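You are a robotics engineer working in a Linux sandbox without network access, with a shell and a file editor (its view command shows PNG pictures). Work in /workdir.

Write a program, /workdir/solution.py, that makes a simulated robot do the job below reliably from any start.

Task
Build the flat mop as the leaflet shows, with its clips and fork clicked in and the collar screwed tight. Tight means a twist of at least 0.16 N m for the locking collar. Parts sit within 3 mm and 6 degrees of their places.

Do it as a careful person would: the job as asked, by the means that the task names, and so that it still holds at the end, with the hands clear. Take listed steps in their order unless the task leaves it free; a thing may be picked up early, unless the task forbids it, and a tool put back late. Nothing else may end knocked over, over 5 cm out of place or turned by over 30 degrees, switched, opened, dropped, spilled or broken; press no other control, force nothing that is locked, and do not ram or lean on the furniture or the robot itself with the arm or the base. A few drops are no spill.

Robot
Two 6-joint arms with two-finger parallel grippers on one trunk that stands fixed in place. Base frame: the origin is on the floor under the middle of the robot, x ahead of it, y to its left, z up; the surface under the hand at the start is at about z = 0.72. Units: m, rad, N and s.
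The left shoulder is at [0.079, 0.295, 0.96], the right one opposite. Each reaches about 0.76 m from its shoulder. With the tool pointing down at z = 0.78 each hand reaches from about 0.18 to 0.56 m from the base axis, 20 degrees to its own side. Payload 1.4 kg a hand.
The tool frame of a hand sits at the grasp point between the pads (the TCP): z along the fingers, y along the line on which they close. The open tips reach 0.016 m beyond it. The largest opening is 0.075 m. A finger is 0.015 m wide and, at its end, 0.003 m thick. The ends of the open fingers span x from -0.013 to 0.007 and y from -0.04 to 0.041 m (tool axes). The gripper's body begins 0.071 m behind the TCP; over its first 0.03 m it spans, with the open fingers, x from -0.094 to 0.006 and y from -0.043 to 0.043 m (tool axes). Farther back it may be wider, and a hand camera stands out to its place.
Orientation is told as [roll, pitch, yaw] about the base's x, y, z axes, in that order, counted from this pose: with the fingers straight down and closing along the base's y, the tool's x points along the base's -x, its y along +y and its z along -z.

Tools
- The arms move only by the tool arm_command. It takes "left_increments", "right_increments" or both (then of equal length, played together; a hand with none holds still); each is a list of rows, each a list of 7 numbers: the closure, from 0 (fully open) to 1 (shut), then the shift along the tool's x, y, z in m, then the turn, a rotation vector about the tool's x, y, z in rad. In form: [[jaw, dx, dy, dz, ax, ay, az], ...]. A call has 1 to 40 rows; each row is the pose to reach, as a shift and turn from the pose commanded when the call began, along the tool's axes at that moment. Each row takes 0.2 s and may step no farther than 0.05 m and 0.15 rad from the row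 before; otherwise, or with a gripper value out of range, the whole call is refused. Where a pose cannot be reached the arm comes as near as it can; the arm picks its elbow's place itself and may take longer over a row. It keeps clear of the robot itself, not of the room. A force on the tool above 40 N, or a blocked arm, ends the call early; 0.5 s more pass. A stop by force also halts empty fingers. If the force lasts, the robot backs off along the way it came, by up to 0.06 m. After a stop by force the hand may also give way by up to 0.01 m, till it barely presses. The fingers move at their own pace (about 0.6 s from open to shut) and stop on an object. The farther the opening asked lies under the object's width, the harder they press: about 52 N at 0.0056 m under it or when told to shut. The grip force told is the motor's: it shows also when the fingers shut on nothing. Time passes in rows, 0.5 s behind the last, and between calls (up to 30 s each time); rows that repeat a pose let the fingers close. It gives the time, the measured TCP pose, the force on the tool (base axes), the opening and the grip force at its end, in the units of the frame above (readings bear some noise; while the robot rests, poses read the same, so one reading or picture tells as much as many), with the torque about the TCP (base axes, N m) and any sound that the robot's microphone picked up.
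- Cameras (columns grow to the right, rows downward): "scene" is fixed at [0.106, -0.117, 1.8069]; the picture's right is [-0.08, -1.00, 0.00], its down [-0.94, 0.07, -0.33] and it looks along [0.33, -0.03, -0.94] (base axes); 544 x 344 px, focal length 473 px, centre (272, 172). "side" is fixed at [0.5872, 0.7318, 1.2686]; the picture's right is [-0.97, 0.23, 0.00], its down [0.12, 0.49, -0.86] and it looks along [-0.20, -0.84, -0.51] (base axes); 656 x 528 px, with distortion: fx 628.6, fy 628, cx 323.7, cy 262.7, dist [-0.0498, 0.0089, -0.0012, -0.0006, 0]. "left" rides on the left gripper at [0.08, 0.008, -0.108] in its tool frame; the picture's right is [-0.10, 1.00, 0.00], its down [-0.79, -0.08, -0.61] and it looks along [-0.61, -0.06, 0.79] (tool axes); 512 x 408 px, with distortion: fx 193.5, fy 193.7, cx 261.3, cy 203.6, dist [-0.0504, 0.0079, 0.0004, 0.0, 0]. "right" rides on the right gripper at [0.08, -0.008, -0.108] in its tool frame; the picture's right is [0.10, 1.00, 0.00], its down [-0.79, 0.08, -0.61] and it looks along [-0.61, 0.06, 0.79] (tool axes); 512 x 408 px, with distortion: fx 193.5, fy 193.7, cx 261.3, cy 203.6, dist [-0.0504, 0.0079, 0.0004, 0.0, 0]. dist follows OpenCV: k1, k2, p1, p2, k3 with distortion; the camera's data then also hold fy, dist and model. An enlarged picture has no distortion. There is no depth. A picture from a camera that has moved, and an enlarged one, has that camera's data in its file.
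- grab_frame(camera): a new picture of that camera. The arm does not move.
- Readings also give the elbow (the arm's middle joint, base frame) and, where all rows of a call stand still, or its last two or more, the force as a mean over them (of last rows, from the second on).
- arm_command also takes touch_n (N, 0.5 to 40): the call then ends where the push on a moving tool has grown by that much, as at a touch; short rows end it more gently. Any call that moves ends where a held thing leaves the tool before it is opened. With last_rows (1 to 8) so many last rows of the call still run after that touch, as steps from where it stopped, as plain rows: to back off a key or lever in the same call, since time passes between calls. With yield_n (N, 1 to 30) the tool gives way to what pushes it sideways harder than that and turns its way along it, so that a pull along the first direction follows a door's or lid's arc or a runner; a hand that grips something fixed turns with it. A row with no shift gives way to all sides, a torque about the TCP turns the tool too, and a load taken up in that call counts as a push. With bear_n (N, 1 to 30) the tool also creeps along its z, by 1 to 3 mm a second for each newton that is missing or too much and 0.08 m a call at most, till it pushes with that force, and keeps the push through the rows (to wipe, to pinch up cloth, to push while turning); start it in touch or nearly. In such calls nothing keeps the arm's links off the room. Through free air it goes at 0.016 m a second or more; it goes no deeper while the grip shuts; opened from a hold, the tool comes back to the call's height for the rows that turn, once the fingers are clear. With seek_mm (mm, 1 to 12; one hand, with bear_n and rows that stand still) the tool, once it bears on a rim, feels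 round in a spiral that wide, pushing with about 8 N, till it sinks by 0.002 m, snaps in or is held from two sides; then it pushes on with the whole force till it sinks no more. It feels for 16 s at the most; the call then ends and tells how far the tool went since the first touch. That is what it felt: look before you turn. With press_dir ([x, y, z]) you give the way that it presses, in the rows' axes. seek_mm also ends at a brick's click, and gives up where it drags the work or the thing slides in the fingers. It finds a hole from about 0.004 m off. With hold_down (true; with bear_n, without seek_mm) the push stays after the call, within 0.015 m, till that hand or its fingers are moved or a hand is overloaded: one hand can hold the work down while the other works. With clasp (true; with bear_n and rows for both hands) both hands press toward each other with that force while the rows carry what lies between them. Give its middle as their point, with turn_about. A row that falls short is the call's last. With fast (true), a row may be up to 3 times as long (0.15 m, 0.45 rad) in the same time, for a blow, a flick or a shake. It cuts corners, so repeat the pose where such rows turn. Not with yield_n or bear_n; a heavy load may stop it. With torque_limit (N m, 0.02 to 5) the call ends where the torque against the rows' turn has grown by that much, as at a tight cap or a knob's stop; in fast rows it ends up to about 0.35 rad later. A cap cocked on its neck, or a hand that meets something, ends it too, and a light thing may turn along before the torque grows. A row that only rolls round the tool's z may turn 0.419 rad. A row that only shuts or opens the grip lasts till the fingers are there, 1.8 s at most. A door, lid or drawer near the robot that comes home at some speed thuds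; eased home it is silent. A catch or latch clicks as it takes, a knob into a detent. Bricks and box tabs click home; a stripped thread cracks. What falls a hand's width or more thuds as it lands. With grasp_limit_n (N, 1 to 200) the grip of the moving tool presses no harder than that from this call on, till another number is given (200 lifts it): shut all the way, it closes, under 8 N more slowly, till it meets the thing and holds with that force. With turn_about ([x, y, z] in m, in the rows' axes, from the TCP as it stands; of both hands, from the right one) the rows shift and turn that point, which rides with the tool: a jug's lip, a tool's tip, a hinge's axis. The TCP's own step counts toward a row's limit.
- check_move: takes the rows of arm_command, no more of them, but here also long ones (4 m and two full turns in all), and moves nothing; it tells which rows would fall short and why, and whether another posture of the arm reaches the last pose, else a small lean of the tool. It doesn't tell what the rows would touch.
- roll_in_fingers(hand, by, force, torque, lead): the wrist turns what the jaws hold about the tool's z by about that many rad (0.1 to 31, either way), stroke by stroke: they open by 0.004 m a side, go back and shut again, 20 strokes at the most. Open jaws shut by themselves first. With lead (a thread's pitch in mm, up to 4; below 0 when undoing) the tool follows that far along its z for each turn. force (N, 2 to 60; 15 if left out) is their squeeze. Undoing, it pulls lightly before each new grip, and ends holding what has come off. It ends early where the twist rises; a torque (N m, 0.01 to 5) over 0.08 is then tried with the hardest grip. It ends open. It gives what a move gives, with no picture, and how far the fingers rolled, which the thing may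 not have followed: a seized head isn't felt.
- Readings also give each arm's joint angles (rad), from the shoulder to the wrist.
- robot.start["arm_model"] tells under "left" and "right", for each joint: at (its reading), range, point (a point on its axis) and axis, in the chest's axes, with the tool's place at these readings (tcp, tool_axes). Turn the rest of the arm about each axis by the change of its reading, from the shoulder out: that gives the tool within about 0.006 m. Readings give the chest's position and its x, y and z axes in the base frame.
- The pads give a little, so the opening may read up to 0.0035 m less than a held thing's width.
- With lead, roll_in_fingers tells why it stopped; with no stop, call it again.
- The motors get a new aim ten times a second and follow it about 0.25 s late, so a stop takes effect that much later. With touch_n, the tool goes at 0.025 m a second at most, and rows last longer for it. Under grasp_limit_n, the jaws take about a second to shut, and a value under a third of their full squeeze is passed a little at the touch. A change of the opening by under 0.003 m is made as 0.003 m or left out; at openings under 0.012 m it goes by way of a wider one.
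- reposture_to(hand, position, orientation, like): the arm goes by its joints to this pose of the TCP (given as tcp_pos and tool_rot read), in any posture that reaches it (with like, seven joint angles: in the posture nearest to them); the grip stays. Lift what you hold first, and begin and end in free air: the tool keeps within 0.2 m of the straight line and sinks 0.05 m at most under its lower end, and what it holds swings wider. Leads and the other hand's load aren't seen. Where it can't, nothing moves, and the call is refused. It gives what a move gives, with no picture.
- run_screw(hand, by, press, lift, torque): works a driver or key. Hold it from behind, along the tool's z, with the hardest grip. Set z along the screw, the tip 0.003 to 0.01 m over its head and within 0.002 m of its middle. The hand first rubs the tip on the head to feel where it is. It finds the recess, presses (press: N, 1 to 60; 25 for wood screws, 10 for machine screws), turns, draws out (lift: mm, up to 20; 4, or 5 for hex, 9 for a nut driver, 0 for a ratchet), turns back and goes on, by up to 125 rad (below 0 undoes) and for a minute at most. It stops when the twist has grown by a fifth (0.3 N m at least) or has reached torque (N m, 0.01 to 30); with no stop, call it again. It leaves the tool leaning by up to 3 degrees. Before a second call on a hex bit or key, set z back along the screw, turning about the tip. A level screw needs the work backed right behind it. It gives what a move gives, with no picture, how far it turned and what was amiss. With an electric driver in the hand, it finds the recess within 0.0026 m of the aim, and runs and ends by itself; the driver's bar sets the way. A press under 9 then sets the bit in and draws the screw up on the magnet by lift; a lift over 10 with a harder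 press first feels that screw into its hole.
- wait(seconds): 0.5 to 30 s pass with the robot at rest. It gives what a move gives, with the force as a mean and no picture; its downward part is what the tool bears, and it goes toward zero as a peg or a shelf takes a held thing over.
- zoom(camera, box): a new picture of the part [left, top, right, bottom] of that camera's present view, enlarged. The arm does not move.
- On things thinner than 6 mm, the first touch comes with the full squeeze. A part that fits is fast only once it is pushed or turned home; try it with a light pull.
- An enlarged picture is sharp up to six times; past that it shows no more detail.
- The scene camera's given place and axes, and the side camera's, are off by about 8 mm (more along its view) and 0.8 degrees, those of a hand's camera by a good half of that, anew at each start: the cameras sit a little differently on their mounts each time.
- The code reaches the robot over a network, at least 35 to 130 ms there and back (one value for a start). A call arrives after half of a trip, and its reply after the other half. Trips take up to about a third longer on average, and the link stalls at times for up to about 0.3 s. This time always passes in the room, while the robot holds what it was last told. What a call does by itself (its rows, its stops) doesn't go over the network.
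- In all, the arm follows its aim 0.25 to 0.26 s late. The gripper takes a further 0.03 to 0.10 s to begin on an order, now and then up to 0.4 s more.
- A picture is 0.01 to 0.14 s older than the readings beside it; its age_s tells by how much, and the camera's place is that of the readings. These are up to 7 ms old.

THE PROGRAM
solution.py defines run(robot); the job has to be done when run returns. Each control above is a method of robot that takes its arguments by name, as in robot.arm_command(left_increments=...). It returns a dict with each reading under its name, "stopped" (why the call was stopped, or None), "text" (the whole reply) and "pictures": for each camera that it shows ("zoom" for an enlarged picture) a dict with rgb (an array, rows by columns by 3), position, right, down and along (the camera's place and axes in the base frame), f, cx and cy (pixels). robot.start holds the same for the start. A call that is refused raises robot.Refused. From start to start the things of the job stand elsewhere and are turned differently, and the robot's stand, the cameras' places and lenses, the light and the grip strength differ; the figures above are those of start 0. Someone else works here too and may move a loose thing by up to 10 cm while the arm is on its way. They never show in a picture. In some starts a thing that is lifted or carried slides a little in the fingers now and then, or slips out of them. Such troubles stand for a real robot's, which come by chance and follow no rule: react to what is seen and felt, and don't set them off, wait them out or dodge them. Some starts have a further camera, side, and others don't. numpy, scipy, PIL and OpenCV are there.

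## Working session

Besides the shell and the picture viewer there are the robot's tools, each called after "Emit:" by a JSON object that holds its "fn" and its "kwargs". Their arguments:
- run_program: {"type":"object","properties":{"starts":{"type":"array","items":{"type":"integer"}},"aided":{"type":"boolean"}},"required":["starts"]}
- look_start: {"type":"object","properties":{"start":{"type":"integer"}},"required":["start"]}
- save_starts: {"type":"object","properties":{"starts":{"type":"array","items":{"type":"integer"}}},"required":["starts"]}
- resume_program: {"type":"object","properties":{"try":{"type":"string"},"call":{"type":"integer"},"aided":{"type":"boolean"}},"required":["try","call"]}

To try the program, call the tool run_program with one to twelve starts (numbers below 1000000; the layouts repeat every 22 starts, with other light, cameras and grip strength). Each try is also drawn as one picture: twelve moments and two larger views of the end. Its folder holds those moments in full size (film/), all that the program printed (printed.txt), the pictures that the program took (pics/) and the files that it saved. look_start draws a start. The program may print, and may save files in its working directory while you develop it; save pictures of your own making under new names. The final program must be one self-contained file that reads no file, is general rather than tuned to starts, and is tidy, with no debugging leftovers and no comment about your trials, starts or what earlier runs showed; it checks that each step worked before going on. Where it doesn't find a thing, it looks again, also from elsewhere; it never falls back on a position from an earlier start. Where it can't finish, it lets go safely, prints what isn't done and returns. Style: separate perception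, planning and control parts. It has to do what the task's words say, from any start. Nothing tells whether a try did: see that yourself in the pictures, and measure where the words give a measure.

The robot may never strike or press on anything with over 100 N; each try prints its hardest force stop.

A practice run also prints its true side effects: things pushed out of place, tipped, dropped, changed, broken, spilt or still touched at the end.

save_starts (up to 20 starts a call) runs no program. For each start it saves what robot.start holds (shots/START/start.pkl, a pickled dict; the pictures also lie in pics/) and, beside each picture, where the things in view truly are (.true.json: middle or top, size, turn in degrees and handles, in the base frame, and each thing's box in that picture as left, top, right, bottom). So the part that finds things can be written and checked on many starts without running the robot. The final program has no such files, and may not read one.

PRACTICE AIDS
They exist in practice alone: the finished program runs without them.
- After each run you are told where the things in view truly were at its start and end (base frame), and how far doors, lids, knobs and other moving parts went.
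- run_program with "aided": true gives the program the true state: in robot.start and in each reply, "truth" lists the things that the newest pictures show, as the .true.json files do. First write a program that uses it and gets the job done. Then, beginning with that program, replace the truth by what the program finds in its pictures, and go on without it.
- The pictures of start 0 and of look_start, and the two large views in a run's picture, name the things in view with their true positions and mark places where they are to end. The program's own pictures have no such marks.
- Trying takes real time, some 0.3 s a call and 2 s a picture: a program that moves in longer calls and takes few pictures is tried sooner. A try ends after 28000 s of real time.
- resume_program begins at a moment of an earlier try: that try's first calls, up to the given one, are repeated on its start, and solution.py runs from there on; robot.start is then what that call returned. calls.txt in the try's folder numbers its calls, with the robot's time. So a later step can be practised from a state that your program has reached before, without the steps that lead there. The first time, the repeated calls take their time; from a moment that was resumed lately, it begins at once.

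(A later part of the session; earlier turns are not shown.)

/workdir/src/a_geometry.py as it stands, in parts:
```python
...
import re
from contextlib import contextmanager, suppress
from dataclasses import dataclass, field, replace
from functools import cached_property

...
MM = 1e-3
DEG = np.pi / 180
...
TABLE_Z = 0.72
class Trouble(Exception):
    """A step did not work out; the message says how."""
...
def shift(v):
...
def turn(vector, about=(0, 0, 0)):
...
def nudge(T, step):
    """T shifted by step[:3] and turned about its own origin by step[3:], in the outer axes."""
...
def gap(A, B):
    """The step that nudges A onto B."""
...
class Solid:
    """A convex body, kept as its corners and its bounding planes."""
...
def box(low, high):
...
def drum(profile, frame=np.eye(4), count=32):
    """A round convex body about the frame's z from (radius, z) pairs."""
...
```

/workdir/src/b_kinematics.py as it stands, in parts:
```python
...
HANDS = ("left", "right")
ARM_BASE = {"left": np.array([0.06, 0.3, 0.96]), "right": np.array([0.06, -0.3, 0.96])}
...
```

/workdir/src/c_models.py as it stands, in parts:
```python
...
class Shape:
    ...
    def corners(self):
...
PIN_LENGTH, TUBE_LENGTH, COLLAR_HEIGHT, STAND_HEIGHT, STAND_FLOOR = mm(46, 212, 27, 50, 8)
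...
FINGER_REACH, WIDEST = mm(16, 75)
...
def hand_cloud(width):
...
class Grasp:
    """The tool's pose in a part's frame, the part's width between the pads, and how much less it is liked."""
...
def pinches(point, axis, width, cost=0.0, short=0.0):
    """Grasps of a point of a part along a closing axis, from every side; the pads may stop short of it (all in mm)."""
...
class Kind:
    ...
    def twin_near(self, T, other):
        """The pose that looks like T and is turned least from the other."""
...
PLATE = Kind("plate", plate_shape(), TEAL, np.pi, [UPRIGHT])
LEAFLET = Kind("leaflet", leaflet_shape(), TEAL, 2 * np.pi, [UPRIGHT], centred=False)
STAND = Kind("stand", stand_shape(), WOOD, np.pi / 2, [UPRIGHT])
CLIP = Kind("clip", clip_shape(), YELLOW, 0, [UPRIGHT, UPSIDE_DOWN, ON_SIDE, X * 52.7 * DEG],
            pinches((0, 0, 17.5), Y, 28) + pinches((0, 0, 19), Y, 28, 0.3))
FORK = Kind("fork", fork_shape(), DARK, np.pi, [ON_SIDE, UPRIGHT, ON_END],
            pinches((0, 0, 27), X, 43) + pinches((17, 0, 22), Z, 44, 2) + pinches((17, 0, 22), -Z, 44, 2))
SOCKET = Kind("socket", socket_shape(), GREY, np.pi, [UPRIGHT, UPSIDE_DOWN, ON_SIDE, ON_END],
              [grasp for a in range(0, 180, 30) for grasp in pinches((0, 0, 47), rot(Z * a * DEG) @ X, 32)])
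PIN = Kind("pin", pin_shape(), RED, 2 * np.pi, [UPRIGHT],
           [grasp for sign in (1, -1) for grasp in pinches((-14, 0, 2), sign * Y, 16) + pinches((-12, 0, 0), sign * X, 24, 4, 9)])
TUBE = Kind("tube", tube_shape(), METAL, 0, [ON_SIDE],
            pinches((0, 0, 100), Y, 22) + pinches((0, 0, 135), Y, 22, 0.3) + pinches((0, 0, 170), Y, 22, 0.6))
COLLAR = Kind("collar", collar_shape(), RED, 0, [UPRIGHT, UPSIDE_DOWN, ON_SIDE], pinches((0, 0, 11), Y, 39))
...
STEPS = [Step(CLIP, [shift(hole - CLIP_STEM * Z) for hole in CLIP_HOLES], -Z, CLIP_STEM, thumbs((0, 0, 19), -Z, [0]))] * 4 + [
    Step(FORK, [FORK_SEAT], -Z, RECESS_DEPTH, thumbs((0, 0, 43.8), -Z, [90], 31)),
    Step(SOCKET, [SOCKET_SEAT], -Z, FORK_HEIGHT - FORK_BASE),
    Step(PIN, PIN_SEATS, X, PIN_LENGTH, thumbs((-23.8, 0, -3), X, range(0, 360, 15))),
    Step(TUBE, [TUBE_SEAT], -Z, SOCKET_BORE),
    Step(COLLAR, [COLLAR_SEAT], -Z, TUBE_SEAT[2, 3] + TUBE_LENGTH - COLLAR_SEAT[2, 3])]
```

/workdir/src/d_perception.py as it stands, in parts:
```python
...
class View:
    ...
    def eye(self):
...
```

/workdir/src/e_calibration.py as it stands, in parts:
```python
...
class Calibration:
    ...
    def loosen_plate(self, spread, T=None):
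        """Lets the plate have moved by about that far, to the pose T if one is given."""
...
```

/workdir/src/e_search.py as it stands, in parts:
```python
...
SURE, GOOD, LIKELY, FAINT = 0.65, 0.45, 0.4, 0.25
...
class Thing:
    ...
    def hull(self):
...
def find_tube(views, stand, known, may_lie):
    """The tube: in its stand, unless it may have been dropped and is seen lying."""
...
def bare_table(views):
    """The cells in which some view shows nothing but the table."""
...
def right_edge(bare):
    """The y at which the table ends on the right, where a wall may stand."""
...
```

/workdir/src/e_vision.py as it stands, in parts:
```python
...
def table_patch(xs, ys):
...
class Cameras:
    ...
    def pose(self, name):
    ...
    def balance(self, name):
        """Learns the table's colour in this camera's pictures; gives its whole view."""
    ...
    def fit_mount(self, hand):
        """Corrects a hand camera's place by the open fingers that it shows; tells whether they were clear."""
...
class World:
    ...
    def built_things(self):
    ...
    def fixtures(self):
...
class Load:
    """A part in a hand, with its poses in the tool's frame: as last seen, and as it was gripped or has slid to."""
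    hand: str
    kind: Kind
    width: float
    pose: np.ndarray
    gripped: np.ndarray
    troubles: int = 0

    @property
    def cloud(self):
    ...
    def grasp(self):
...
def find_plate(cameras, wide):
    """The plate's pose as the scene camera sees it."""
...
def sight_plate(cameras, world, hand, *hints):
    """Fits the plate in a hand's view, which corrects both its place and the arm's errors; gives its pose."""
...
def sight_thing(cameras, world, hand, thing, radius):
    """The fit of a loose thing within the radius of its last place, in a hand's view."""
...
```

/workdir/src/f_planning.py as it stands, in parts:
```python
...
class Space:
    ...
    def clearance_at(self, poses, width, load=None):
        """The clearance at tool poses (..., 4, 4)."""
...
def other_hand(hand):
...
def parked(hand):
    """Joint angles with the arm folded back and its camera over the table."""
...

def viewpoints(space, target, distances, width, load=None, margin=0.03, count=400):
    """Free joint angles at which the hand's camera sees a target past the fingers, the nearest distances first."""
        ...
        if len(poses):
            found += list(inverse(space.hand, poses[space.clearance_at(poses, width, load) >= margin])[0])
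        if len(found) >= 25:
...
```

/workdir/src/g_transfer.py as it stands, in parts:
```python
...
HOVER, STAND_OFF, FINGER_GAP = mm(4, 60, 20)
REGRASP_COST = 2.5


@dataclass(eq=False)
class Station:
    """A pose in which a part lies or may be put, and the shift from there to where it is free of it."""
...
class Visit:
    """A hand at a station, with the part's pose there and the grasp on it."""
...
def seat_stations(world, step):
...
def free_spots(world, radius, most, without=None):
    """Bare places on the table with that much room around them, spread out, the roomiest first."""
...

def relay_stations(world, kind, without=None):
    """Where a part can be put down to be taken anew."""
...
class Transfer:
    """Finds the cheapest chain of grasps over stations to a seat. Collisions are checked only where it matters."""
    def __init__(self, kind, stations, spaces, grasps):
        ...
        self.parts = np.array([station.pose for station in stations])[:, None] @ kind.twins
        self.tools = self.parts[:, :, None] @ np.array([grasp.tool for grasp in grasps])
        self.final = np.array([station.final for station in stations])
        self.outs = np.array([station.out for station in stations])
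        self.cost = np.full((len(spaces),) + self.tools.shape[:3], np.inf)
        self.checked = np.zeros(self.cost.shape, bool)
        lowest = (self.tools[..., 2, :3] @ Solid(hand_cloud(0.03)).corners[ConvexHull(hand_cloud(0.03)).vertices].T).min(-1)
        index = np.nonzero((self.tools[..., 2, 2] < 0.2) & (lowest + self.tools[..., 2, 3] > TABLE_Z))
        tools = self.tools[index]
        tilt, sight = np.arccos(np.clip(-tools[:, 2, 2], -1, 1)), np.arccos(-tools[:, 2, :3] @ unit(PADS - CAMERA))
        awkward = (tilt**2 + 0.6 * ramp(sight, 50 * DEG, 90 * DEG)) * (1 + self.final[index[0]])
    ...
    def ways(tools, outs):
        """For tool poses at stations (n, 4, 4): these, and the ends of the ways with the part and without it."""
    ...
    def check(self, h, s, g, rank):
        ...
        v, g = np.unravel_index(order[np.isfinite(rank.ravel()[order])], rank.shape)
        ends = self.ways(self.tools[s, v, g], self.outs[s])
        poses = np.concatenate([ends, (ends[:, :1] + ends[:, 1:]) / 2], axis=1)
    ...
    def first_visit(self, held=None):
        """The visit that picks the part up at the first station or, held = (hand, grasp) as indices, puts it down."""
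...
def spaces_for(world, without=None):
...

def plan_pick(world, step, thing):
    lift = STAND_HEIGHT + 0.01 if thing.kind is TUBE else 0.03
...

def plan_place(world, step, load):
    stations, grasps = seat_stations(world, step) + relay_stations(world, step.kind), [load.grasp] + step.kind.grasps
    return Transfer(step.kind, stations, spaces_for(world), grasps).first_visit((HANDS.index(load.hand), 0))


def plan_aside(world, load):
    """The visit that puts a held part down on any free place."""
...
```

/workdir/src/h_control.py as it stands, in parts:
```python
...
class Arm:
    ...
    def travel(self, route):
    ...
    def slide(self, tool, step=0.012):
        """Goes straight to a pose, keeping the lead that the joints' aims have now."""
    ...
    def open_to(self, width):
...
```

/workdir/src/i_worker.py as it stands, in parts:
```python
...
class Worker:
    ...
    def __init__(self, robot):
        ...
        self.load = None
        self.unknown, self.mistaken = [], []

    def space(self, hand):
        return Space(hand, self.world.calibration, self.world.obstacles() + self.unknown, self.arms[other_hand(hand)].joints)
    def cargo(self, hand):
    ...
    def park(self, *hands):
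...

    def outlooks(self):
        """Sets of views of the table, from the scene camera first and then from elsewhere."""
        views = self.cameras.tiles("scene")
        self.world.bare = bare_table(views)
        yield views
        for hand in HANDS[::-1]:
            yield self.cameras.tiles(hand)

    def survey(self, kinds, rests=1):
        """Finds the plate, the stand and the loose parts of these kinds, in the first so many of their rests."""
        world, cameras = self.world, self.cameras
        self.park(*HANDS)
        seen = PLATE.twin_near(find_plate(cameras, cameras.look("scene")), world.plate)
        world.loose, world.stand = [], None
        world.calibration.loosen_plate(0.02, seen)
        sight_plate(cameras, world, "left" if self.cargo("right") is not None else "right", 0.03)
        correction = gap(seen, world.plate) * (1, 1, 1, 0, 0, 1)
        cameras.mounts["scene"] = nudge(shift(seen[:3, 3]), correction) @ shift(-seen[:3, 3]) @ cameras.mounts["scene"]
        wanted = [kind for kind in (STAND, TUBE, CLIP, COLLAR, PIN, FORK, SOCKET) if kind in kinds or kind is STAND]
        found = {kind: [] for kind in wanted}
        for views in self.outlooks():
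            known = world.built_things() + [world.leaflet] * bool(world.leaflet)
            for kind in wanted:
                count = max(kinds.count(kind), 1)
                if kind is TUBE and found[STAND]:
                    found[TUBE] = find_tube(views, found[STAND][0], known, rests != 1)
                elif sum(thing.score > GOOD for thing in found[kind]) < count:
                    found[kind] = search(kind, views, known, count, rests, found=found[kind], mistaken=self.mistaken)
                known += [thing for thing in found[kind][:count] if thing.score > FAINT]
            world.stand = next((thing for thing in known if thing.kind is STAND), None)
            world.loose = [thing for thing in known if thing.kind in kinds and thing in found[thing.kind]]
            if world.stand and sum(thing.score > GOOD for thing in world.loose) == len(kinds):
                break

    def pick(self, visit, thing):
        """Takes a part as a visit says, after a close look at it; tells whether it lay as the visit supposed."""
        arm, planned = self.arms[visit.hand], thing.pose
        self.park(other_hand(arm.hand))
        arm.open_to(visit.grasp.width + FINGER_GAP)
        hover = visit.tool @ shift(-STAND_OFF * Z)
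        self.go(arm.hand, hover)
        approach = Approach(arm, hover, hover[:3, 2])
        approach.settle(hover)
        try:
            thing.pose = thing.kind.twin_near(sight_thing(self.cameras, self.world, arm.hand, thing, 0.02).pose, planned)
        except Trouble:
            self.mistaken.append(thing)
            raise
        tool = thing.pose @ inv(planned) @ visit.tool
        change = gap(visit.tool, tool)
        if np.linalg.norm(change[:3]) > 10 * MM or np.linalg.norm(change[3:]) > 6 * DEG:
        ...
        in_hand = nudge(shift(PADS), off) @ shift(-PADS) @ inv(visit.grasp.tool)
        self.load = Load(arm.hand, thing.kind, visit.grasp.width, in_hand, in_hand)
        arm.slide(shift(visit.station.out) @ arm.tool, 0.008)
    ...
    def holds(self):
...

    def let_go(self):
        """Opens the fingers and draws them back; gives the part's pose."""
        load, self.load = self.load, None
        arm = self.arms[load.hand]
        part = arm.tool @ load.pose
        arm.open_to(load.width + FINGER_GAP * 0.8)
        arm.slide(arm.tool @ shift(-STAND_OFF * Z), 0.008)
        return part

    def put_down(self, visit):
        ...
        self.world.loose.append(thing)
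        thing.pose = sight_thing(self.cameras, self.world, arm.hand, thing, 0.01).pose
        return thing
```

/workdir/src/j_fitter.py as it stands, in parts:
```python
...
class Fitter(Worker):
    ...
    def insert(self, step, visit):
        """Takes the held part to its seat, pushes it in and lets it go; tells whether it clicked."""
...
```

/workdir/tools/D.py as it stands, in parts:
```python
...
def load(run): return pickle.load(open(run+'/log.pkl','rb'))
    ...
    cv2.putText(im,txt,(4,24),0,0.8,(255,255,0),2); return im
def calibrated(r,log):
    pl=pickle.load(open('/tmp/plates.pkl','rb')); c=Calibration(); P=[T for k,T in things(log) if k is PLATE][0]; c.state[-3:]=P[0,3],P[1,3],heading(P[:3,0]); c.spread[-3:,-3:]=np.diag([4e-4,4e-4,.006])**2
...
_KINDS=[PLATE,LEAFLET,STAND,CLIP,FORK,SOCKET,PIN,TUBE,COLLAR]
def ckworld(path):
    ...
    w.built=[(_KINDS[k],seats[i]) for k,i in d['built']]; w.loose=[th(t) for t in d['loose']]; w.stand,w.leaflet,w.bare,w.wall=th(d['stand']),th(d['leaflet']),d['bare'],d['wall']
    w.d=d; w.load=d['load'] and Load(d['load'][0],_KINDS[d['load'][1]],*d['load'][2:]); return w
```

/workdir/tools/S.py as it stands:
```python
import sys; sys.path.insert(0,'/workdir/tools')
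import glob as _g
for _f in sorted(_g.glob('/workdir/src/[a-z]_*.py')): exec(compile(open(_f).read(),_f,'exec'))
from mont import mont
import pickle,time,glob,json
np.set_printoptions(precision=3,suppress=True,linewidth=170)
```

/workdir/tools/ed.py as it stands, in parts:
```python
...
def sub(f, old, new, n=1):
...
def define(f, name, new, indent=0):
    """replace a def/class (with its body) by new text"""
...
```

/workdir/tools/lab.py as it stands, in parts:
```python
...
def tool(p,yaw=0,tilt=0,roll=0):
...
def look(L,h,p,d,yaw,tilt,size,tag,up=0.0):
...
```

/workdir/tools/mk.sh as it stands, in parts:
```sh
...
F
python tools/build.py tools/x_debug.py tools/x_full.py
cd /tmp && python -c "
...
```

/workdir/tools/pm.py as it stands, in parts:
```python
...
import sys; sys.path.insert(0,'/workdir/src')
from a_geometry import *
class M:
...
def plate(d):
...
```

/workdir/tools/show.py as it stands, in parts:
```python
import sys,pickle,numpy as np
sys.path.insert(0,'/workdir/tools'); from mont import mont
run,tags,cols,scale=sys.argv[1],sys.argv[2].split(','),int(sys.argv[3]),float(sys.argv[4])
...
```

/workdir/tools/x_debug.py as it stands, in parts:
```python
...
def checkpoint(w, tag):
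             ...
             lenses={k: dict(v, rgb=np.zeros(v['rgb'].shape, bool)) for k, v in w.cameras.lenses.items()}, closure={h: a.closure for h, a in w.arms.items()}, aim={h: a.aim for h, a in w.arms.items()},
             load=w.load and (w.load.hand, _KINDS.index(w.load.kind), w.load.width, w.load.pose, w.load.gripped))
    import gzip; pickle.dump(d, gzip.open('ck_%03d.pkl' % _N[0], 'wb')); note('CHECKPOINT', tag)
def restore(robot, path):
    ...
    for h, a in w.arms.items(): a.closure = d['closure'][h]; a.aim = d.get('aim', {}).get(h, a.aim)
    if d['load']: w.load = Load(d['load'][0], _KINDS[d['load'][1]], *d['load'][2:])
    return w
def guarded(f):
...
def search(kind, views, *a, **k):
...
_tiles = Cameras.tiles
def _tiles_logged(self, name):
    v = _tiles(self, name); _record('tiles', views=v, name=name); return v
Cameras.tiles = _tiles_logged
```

```bash
cd /workdir && cat > /tmp/e2.py <<'E'
import sys; sys.path.insert(0,'/workdir/tools')
from ed import *
# ---------- worker
sub('i_worker','''        self.unknown, self.mistaken = [], []
''','''        self.unknown, self.mistaken = [], []
        self.looked_from = {hand: [parked(hand)] for hand in HANDS}
''')
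define('i_worker','wake','''
    def free_hands(self, point):
        """The hands that hold nothing, the one nearer to a point first."""
        return sorted((hand for hand in HANDS if self.cargo(hand) is None), key=lambda hand: np.linalg.norm(point - ARM_BASE[hand]))

    def look_at(self, target, distances, hands=None):
        """Brings a hand's camera to a target, from a posture unlike the last ones; gives the hand."""
        for hand in hands or self.free_hands(target):
            self.park(other_hand(hand))
            choices = viewpoints(self.space(hand), target, distances, self.arms[hand].width)
            if choices:
                earlier = self.looked_from[hand]
                earlier.append(max(choices, key=lambda q: min(np.linalg.norm(q - other) for other in earlier[-4:])))
                self.travel(hand, earlier[-1])
                return hand
        raise Trouble("no hand gets a view of the place")

    @contextmanager
    def keeping_high(self):
        """Keeps the arms above the parts, while it is not known where they lie."""
        self.unknown = [box((0.15, -1, 0), (1, 1, TABLE_Z + 0.085))]
        if self.world.stand:
            self.unknown.append(drum(((0.04, 0), (0.04, 0.23)), self.world.stand.pose, 12))
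        try:
            yield
        finally:
            self.unknown = []

    def wake(self):
        """Parks the arms over whatever lies below them, and fits the cameras and the arms to the scene."""
        world, cameras = self.world, self.cameras
        for hand, arm in self.arms.items():
            self.unknown = [box((0.3, -1, 0), (1, 1, min(arm.tool[2, 3] - 0.03, 0.99)))]
            world.wall = min(-0.62, arm.tool[1, 3] - 0.1)
            if arm.width < WIDEST - 2 * MM:
                arm.open_to(WIDEST)
            self.park(hand)
        wide = {name: cameras.balance(name) for name in cameras.lenses}["scene"]
        world.calibration.loosen_plate(0, find_plate(cameras, wide))
        mounted = {hand: cameras.fit_mount(hand) for hand in HANDS}
        seen = world.plate
        for hand in HANDS:
            with suppress(Trouble):
                sight_plate(cameras, world, hand, 0.05)
        cameras.mounts["scene"] = shift((world.plate - seen)[:3, 3]) @ cameras.mounts["scene"]
        views = cameras.tiles("scene")
        self.travel("right", SWUNG_ASIDE)
        views += [cameras.look("scene"), cameras.look("right"), *cameras.tiles("scene", 1)]
        world.leaflet = next(iter(search(LEAFLET, views[-4:-3], world.built_things(), 1, doubt=10)), None)
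        world.stand = next(iter(search(STAND, views, world.built_things(), 1, doubt=6)), None)
        world.wall = right_edge(bare_table(views))
        with self.keeping_high():
            for hand, count in itertools.product(HANDS[::-1], range(4)):
                with suppress(Trouble):
                    self.look_at(world.plate[:3, 3], (0.25, 0.3, 0.36, 0.43, 0.5), [hand])
                    mounted[hand] = mounted[hand] or cameras.fit_mount(hand)
                    sight_plate(cameras, world, hand, 0.03 if count < 2 else 0.012)
            self.park(*HANDS)
''',4)
define('i_worker','calibrate','',4)
define('i_worker','outlooks','''
    def outlooks(self):
        """Sets of views of the table: from the scene camera first, then from the hands at more and more places."""
        cameras = self.cameras
        views = cameras.tiles("scene")
        self.world.bare = bare_table(views + [cameras.look("right")])
        yield views
        yield cameras.tiles("right")
        self.travel("right", SWUNG_ASIDE)
        yield cameras.tiles("scene", 2) + cameras.tiles("right", 1)
        yield cameras.tiles("left")
        for y, x in itertools.product((-0.42, -0.12, 0.18), (0.35, 0.6)):
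            with suppress(Trouble):
                with self.keeping_high():
                    hand = self.look_at(np.array([x, y, TABLE_Z]), (0.3, 0.36, 0.43, 0.5))
                yield [cameras.look(hand, table_patch((x - 0.16, x + 0.16), (y - 0.18, y + 0.18)))]

    def relocate_plate(self):
        """Finds the plate anew with the scene camera, whose place is then corrected by a hand's view of it."""
        world, cameras = self.world, self.cameras
        seen = PLATE.twin_near(find_plate(cameras, cameras.look("scene")), world.plate)
        world.calibration.loosen_plate(0.02, seen)
        for hand in self.free_hands(seen[:3, 3]):
            with suppress(Trouble):
                sight_plate(cameras, world, hand, 0.03)
        correction = nudge(shift(seen[:3, 3]), gap(seen, world.plate) * (1, 1, 1, 0, 0, 1)) @ shift(-seen[:3, 3])
        cameras.mounts["scene"] = correction @ cameras.mounts["scene"]
''',4)
define('i_worker','survey','''
    def survey(self, kinds, rests=1):
        """Finds the plate, the stand and the loose parts of these kinds, in the first so many of their rests."""
        world = self.world
        self.park(*HANDS)
        world.loose = []
        self.relocate_plate()
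        found = {kind: [] for kind in (STAND, TUBE, CLIP, COLLAR, PIN, FORK, SOCKET) if kind in kinds or kind is STAND}
        for views in self.outlooks():
            known = world.built_things() + [world.leaflet] * bool(world.leaflet)
            for kind in found:
                count = max(kinds.count(kind), 1)
                if kind is TUBE and found[STAND]:
                    found[TUBE] = find_tube(views, found[STAND][0], known, rests != 1)
                elif sum(thing.score > GOOD for thing in found[kind]) < count:
                    found[kind] = search(kind, views, known, count, rests, found=found[kind], mistaken=self.mistaken)
                known += [thing for thing in found[kind][:count] if thing.score > FAINT]
            world.stand = next((thing for thing in known if thing.kind is STAND), world.stand)
            world.loose = [thing for thing in known if thing.kind in kinds and thing in found[thing.kind]]
            if found[STAND] and sum(thing.score > GOOD for thing in world.loose) == len(kinds):
                break
        world.wall = min([world.wall] + [thing.hull.low[1] - 0.04 for thing in world.fixtures() + world.loose
                                         if thing.score > GOOD and thing.kind is not LEAFLET])

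    def examine(self, thing):
        """Measures a loose thing's pose from nearby."""
        hand = self.look_at(thing.middle, (0.17, 0.21, 0.26, 0.32, 0.4))
        self.measure(thing, hand, 0.025)

    def measure(self, thing, hand, radius):
        try:
            seen = sight_thing(self.cameras, self.world, hand, thing, radius).pose
        except Trouble:
            self.mistaken.append(thing)
            raise
        thing.pose = thing.kind.twin_near(seen, thing.pose)
''',4)
sub('i_worker','''        try:
            thing.pose = thing.kind.twin_near(sight_thing(self.cameras, self.world, arm.hand, thing, 0.02).pose, planned)
        except Trouble:
            self.mistaken.append(thing)
            raise
''','''        self.measure(thing, arm.hand, 0.02)
''')
sub('i_worker','''        thing.pose = sight_thing(self.cameras, self.world, arm.hand, thing, 0.01).pose
        return thing
''','''        self.measure(thing, arm.hand, 0.01)
''')
define('i_worker','let_go','''
    def let_go(self):
        """Opens the fingers and draws them back."""
        load, self.load = self.load, None
        arm = self.arms[load.hand]
        arm.open_to(load.width + FINGER_GAP * 0.8)
        arm.slide(arm.tool @ shift(-STAND_OFF * Z), 0.008)
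''',4)
define('e_vision','tiles','''
    def tiles(self, name, strips=3):
        """Views that together cover the table, or that many of its strips from the right."""
        return [self.look(name, table_patch(xs, (y - 0.23, y + 0.23)))
                for y in (-0.45, -0.08, 0.29)[:strips] for xs in ((0.2, 0.52), (0.46, 0.8))]
''',4)
sub('f_planning','''def viewpoints(space, target, distances, width, load=None, margin=0.03, count=400):''','''SWUNG_ASIDE = parked("right") - (0.65, 0, 0, 0, 0, 0)


def viewpoints(space, target, distances, width, count=400):''')
sub('f_planning','space.clearance_at(poses, width, load) >= margin','space.clearance_at(poses, width) >= 0.03')
sub('tools/x_debug.py','''def _tiles_logged(self, name):
    v = _tiles(self, name);''','''def _tiles_logged(self, name, *a):
    v = _tiles(self, name, *a);''')

# ---------- planner
define('g_transfer','relay_stations','''
def relay_stations(world, kind, without=None, overturned=False):
    """Where a part can be put down to be taken anew; one that lies overturned may have to be laid on its side."""
    rests = {FORK: kind.rests[:2], TUBE: []}.get(kind, kind.rests[:1])
    spots = free_spots(world, 0.012 + kind.radius / 2, 14, without)
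    places = list(itertools.product(spots, rests))
    if overturned and kind is not TUBE:
        places += itertools.product(spots[:5], kind.rests[2:])
    poses = [shift((*spot[:2], 0)) @ turn(Z * yaw) @ rest for spot, rest in places
             for yaw in np.arange(0, max(kind.period if rest[2, 2] > 0.99 else 6.28, 0.1), 30 * DEG)]
    if kind is COLLAR:
        poses.append(world.stand.pose @ shift(STAND_HEIGHT * Z))
    return [Station(T, 0.02 * Z) for T in poses]
''')
sub('g_transfer','''        self.tools = self.parts[:, :, None] @ np.array([grasp.tool for grasp in grasps])
''','''        self.holds = np.array([grasp.tool for grasp in grasps])
''')
sub('g_transfer','''        self.cost = np.full((len(spaces),) + self.tools.shape[:3], np.inf)
        self.checked = np.zeros(self.cost.shape, bool)
        lowest = (self.tools[..., 2, :3] @ Solid(hand_cloud(0.03)).corners[ConvexHull(hand_cloud(0.03)).vertices].T).min(-1)
        index = np.nonzero((self.tools[..., 2, 2] < 0.2) & (lowest + self.tools[..., 2, 3] > TABLE_Z))
        tools = self.tools[index]
''','''        self.cost = np.full((len(spaces), *self.parts.shape[:2], len(grasps)), np.inf)
        self.checked = np.zeros(self.cost.shape, bool)
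        heights = (np.einsum("vi,gij->vgj", part[:, 2], self.holds) for part in self.parts)
        index = np.nonzero([(z[..., 2] < 0.2) & ((z[..., :3] @ HAND_OUTLINE.T).min(-1) + z[..., 3] > TABLE_Z) for z in heights])
        tools = self.parts[index[:2]] @ self.holds[index[2]]
''')
sub('g_transfer','self.ways(self.tools[s, v, g], self.outs[s])','self.ways(self.parts[s, v] @ self.holds[g], self.outs[s])')
sub('g_transfer','''REGRASP_COST = 2.5
''','''REGRASP_COST = 2.5
HAND_OUTLINE = hand_cloud(0.03)[ConvexHull(hand_cloud(0.03)).vertices]
''')
define('g_transfer','plan_pick','''
def goals(world, step, kind, T, without=None):
    """The stations for a part that has the pose T. Without a step, any place where it stands as usual will do."""
    relays = relay_stations(world, kind, without, overturned=T[2, 2] < -0.3)
    if step:
        return seat_stations(world, step) + relays
    return [replace(station, final=abs(station.pose[2, 2] - kind.rests[0][2, 2]) < 0.1) for station in relays]


def plan_pick(world, step, thing):
    """The visit that takes a loose part on its way to a step's seat, or aside."""
    lift = STAND_HEIGHT + 0.01 if thing.kind is TUBE else 0.03
    stations = [Station(thing.pose, lift * Z)] + goals(world, step, thing.kind, thing.pose, thing if step else None)
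    return Transfer(thing.kind, stations, spaces_for(world, thing), thing.kind.grasps).first_visit()
''')
define('g_transfer','plan_place','''
def plan_place(world, step, load):
    """The visit that puts a held part into a step's seat, or down on the way there, or aside."""
    stations, grasps = goals(world, step, load.kind, load.lay), [load.grasp] + load.kind.grasps
    return Transfer(load.kind, stations, spaces_for(world), grasps).first_visit((HANDS.index(load.hand), 0))
''')
define('g_transfer','plan_aside','''
def plan_clearing(world, step, thing):
    """The loose neighbour that keeps the hands from a part."""
    others = [other for other in world.loose if other is not thing and other.kind is not TUBE]
    for other in sorted(others, key=lambda other: np.linalg.norm(other.middle - thing.middle))[:3]:
        cleared = copy(world)
        cleared.loose = [kept for kept in world.loose if kept is not other]
        with suppress(Trouble):
            plan_pick(cleared, step, thing)
            return other
    raise Trouble(f"no hand can take the {thing.kind.name}")
''')
sub('a_geometry','from contextlib import contextmanager, suppress\n','from contextlib import contextmanager, suppress\nfrom copy import copy\n')
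sub('e_vision','''with its poses in the tool's frame: as last seen, and as it was gripped or has slid to."""
    hand: str
    kind: Kind
    width: float
''','''with its poses: where it lay, and in the tool's frame as last seen and as gripped or slid to."""
    hand: str
    kind: Kind
    width: float
    lay: np.ndarray
''')
sub('i_worker','Load(arm.hand, thing.kind, visit.grasp.width, in_hand, in_hand)','Load(arm.hand, thing.kind, visit.grasp.width, thing.pose, in_hand, in_hand)')
sub('tools/x_debug.py','w.load.width, w.load.pose, w.load.gripped))','w.load.width, w.load.lay, w.load.pose, w.load.gripped), last=w.last and (STEPS.index(w.last.step), w.last.visit.hand, w.last.visit.grasp.tool, w.last.visit.grasp.width, w.last.clicked, w.last.secured))')
sub('tools/x_debug.py',"""    if d['load']: w.load = Load(d['load'][0], _KINDS[d['load'][1]], *d['load'][2:])
""","""    l = d['load']
    if l: w.load = Load(l[0], _KINDS[l[1]], l[2], *([np.eye(4)] * (len(l) == 5)), *l[3:])
    l = d.get('last')
    if l and wd.built: w.last = Fitting(STEPS[l[0]], Visit(l[1], Station(None, None, wd.built[-1][1]), None, Grasp(l[2], l[3])), l[4], l[5])
    w.awake = True
""")
sub('tools/D.py',"*d['load'][2:]); return w","d['load'][2],*([np.eye(4)]*(len(d['load'])==5)),*d['load'][3:]); return w")
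sub('c_models','''pinches((0, 0, 17.5), Y, 28) + pinches((0, 0, 19), Y, 28, 0.3))''','''pinches((0, 0, 17.5), Y, 28) + pinches((0, 0, 19), Y, 28, 0.3) + pinches((0, 0, 10.5), Y, 28, 1.5))''')
E
python /tmp/e2.py
```

```text
(no output)
```

```bash
cd /workdir && grep -h "SEATED" runs/025*/log.txt | sed 's/ [0-9]*s\]/]/; s/  */ /g; s/\[ /[/g; s/ \]/]/g; s/err.*true//; s/tilt.*//' | cut -c1-120 | grep -v clip; grep -h "SEATED clip" runs/025*/log.txt | awk -F'[][]' '{split($4,a," "); printf "%s/%s ", a[3], substr($5,2,4)}'; echo; grep -h -B1 -A0 "SEATED fork" runs/025*/log.txt | head -0; for s in 1 3 5 6; do grep -B12 "SEATED fork" runs/025_start$s/log.txt | grep "plate" | tail -1 | sed 's/.*true/plate true/'; done
```

```text
[248] SEATED fork [-0.05 -1.2 0.11 -0.25 -0.18 -0.05] 0.838  [0.397, 0.024, 0.751] yaw 4.0 
[280] SEATED socket [-0.02 0.16 -0.56 0.3 0.14 0.85] 0.930  [0.398, 0.024, 0.783] yaw -175.0 
[264] SEATED fork [-0.02 -0.46 0.3 -0.54 -0.09 0.16] 0.791  [0.402, -0.062, 0.751] yaw -157.0 
[293] SEATED socket [-0.35 -1.08 0.71 -0.47 -0.46 -2.24] 0.814  [0.403, -0.062, 0.783] yaw -158.0 
[352] SEATED pin [-0.95 0.33 -1.42 -1.64 -1.1 0.35] 0.654  [0.392, -0.066, 0.762] yaw -157.0 
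[396] SEATED tube [-0.07 -0.24 0.64 -0.14 0.02 0.] 0.706  [0.403, -0.062, 0.888] yaw -36.0 
[456] SEATED collar [-0.24 -0.62 7.63 -0.24 -0.73 -0.13] 0.796  [0.403, -0.062, 0.826] yaw -91.0 
[287] SEATED fork [-0.1 -0.63 -0.46 -0.27 -0.13 0.65] 0.857  [0.408, -0.108, 0.751] yaw 12.0 
[325] SEATED socket [-0.57 -1.27 1.14 -0.34 -0.37 -0.12] 0.740  [0.409, -0.108, 0.783] yaw 13.0 
[366] SEATED pin [-0.76 0.1 -1.06 6.66 -0.23 1.04] 0.833  [0.397, -0.111, 0.762] yaw -167.0 
[380] SEATED pin [-1.2 -0.27 -0.26 -0.78 -0.04 0.65] 0.885  [0.398, -0.111, 0.762] yaw -167.0 
[425] SEATED tube [-0.34 -0.28 0.78 -0.06 -0.11 -0.] 0.757  [0.408, -0.109, 0.888] yaw 132.0 
[302] SEATED fork [-0.05 -0.68 -0.09 -1.2 -0.03 -0.04] 0.856  [0.38, -0.114, 0.751] yaw -86.0 
[335] SEATED socket [0.41 0.51 -0.26 -0.04 0.19 0.12] 0.065  [0.306, -0.116, 0.743] yaw 89.0 
[524] SEATED pin [1.4 -0.07 -0.25 3.16 0.09 0.57] 0.683  [0.38, -0.104, 0.762] yaw 94.0 
[551] SEATED tube [0.33 -0.38 -1.04 -0.01 -0.2 0.] 0.183  [0.46, -0.107, 0.754] yaw -88.0 
0.63/0.79 0.78/0.47 0.56/0.48 0.37/0.56 1.76/0.50 0.79/0.48 0.57/0.48 0.58/0.45 0.14/0.50 -0.03/0.50 0.25/0.51 1.64/0.48 0.77/0.58 1.27/0.48 -0.14/0.54 1.51/0.68 0.18/0.53 1.31/0.45 0.63/0.49 1.15/0.46 0.53/0.46 0.33/0.50 0.13/0.59 
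plate true [0.397, 0.024, 0.729] yaw 4.0 tilt 0 yaw 3.6
plate true [0.402, -0.062, 0.729] yaw 23.0 tilt 0 yaw 22.4
plate true [0.408, -0.108, 0.729] yaw -168.0 tilt 0 yaw 11.8
plate true [0.38, -0.114, 0.729] yaw 94.0 tilt 0 yaw 93.6
```

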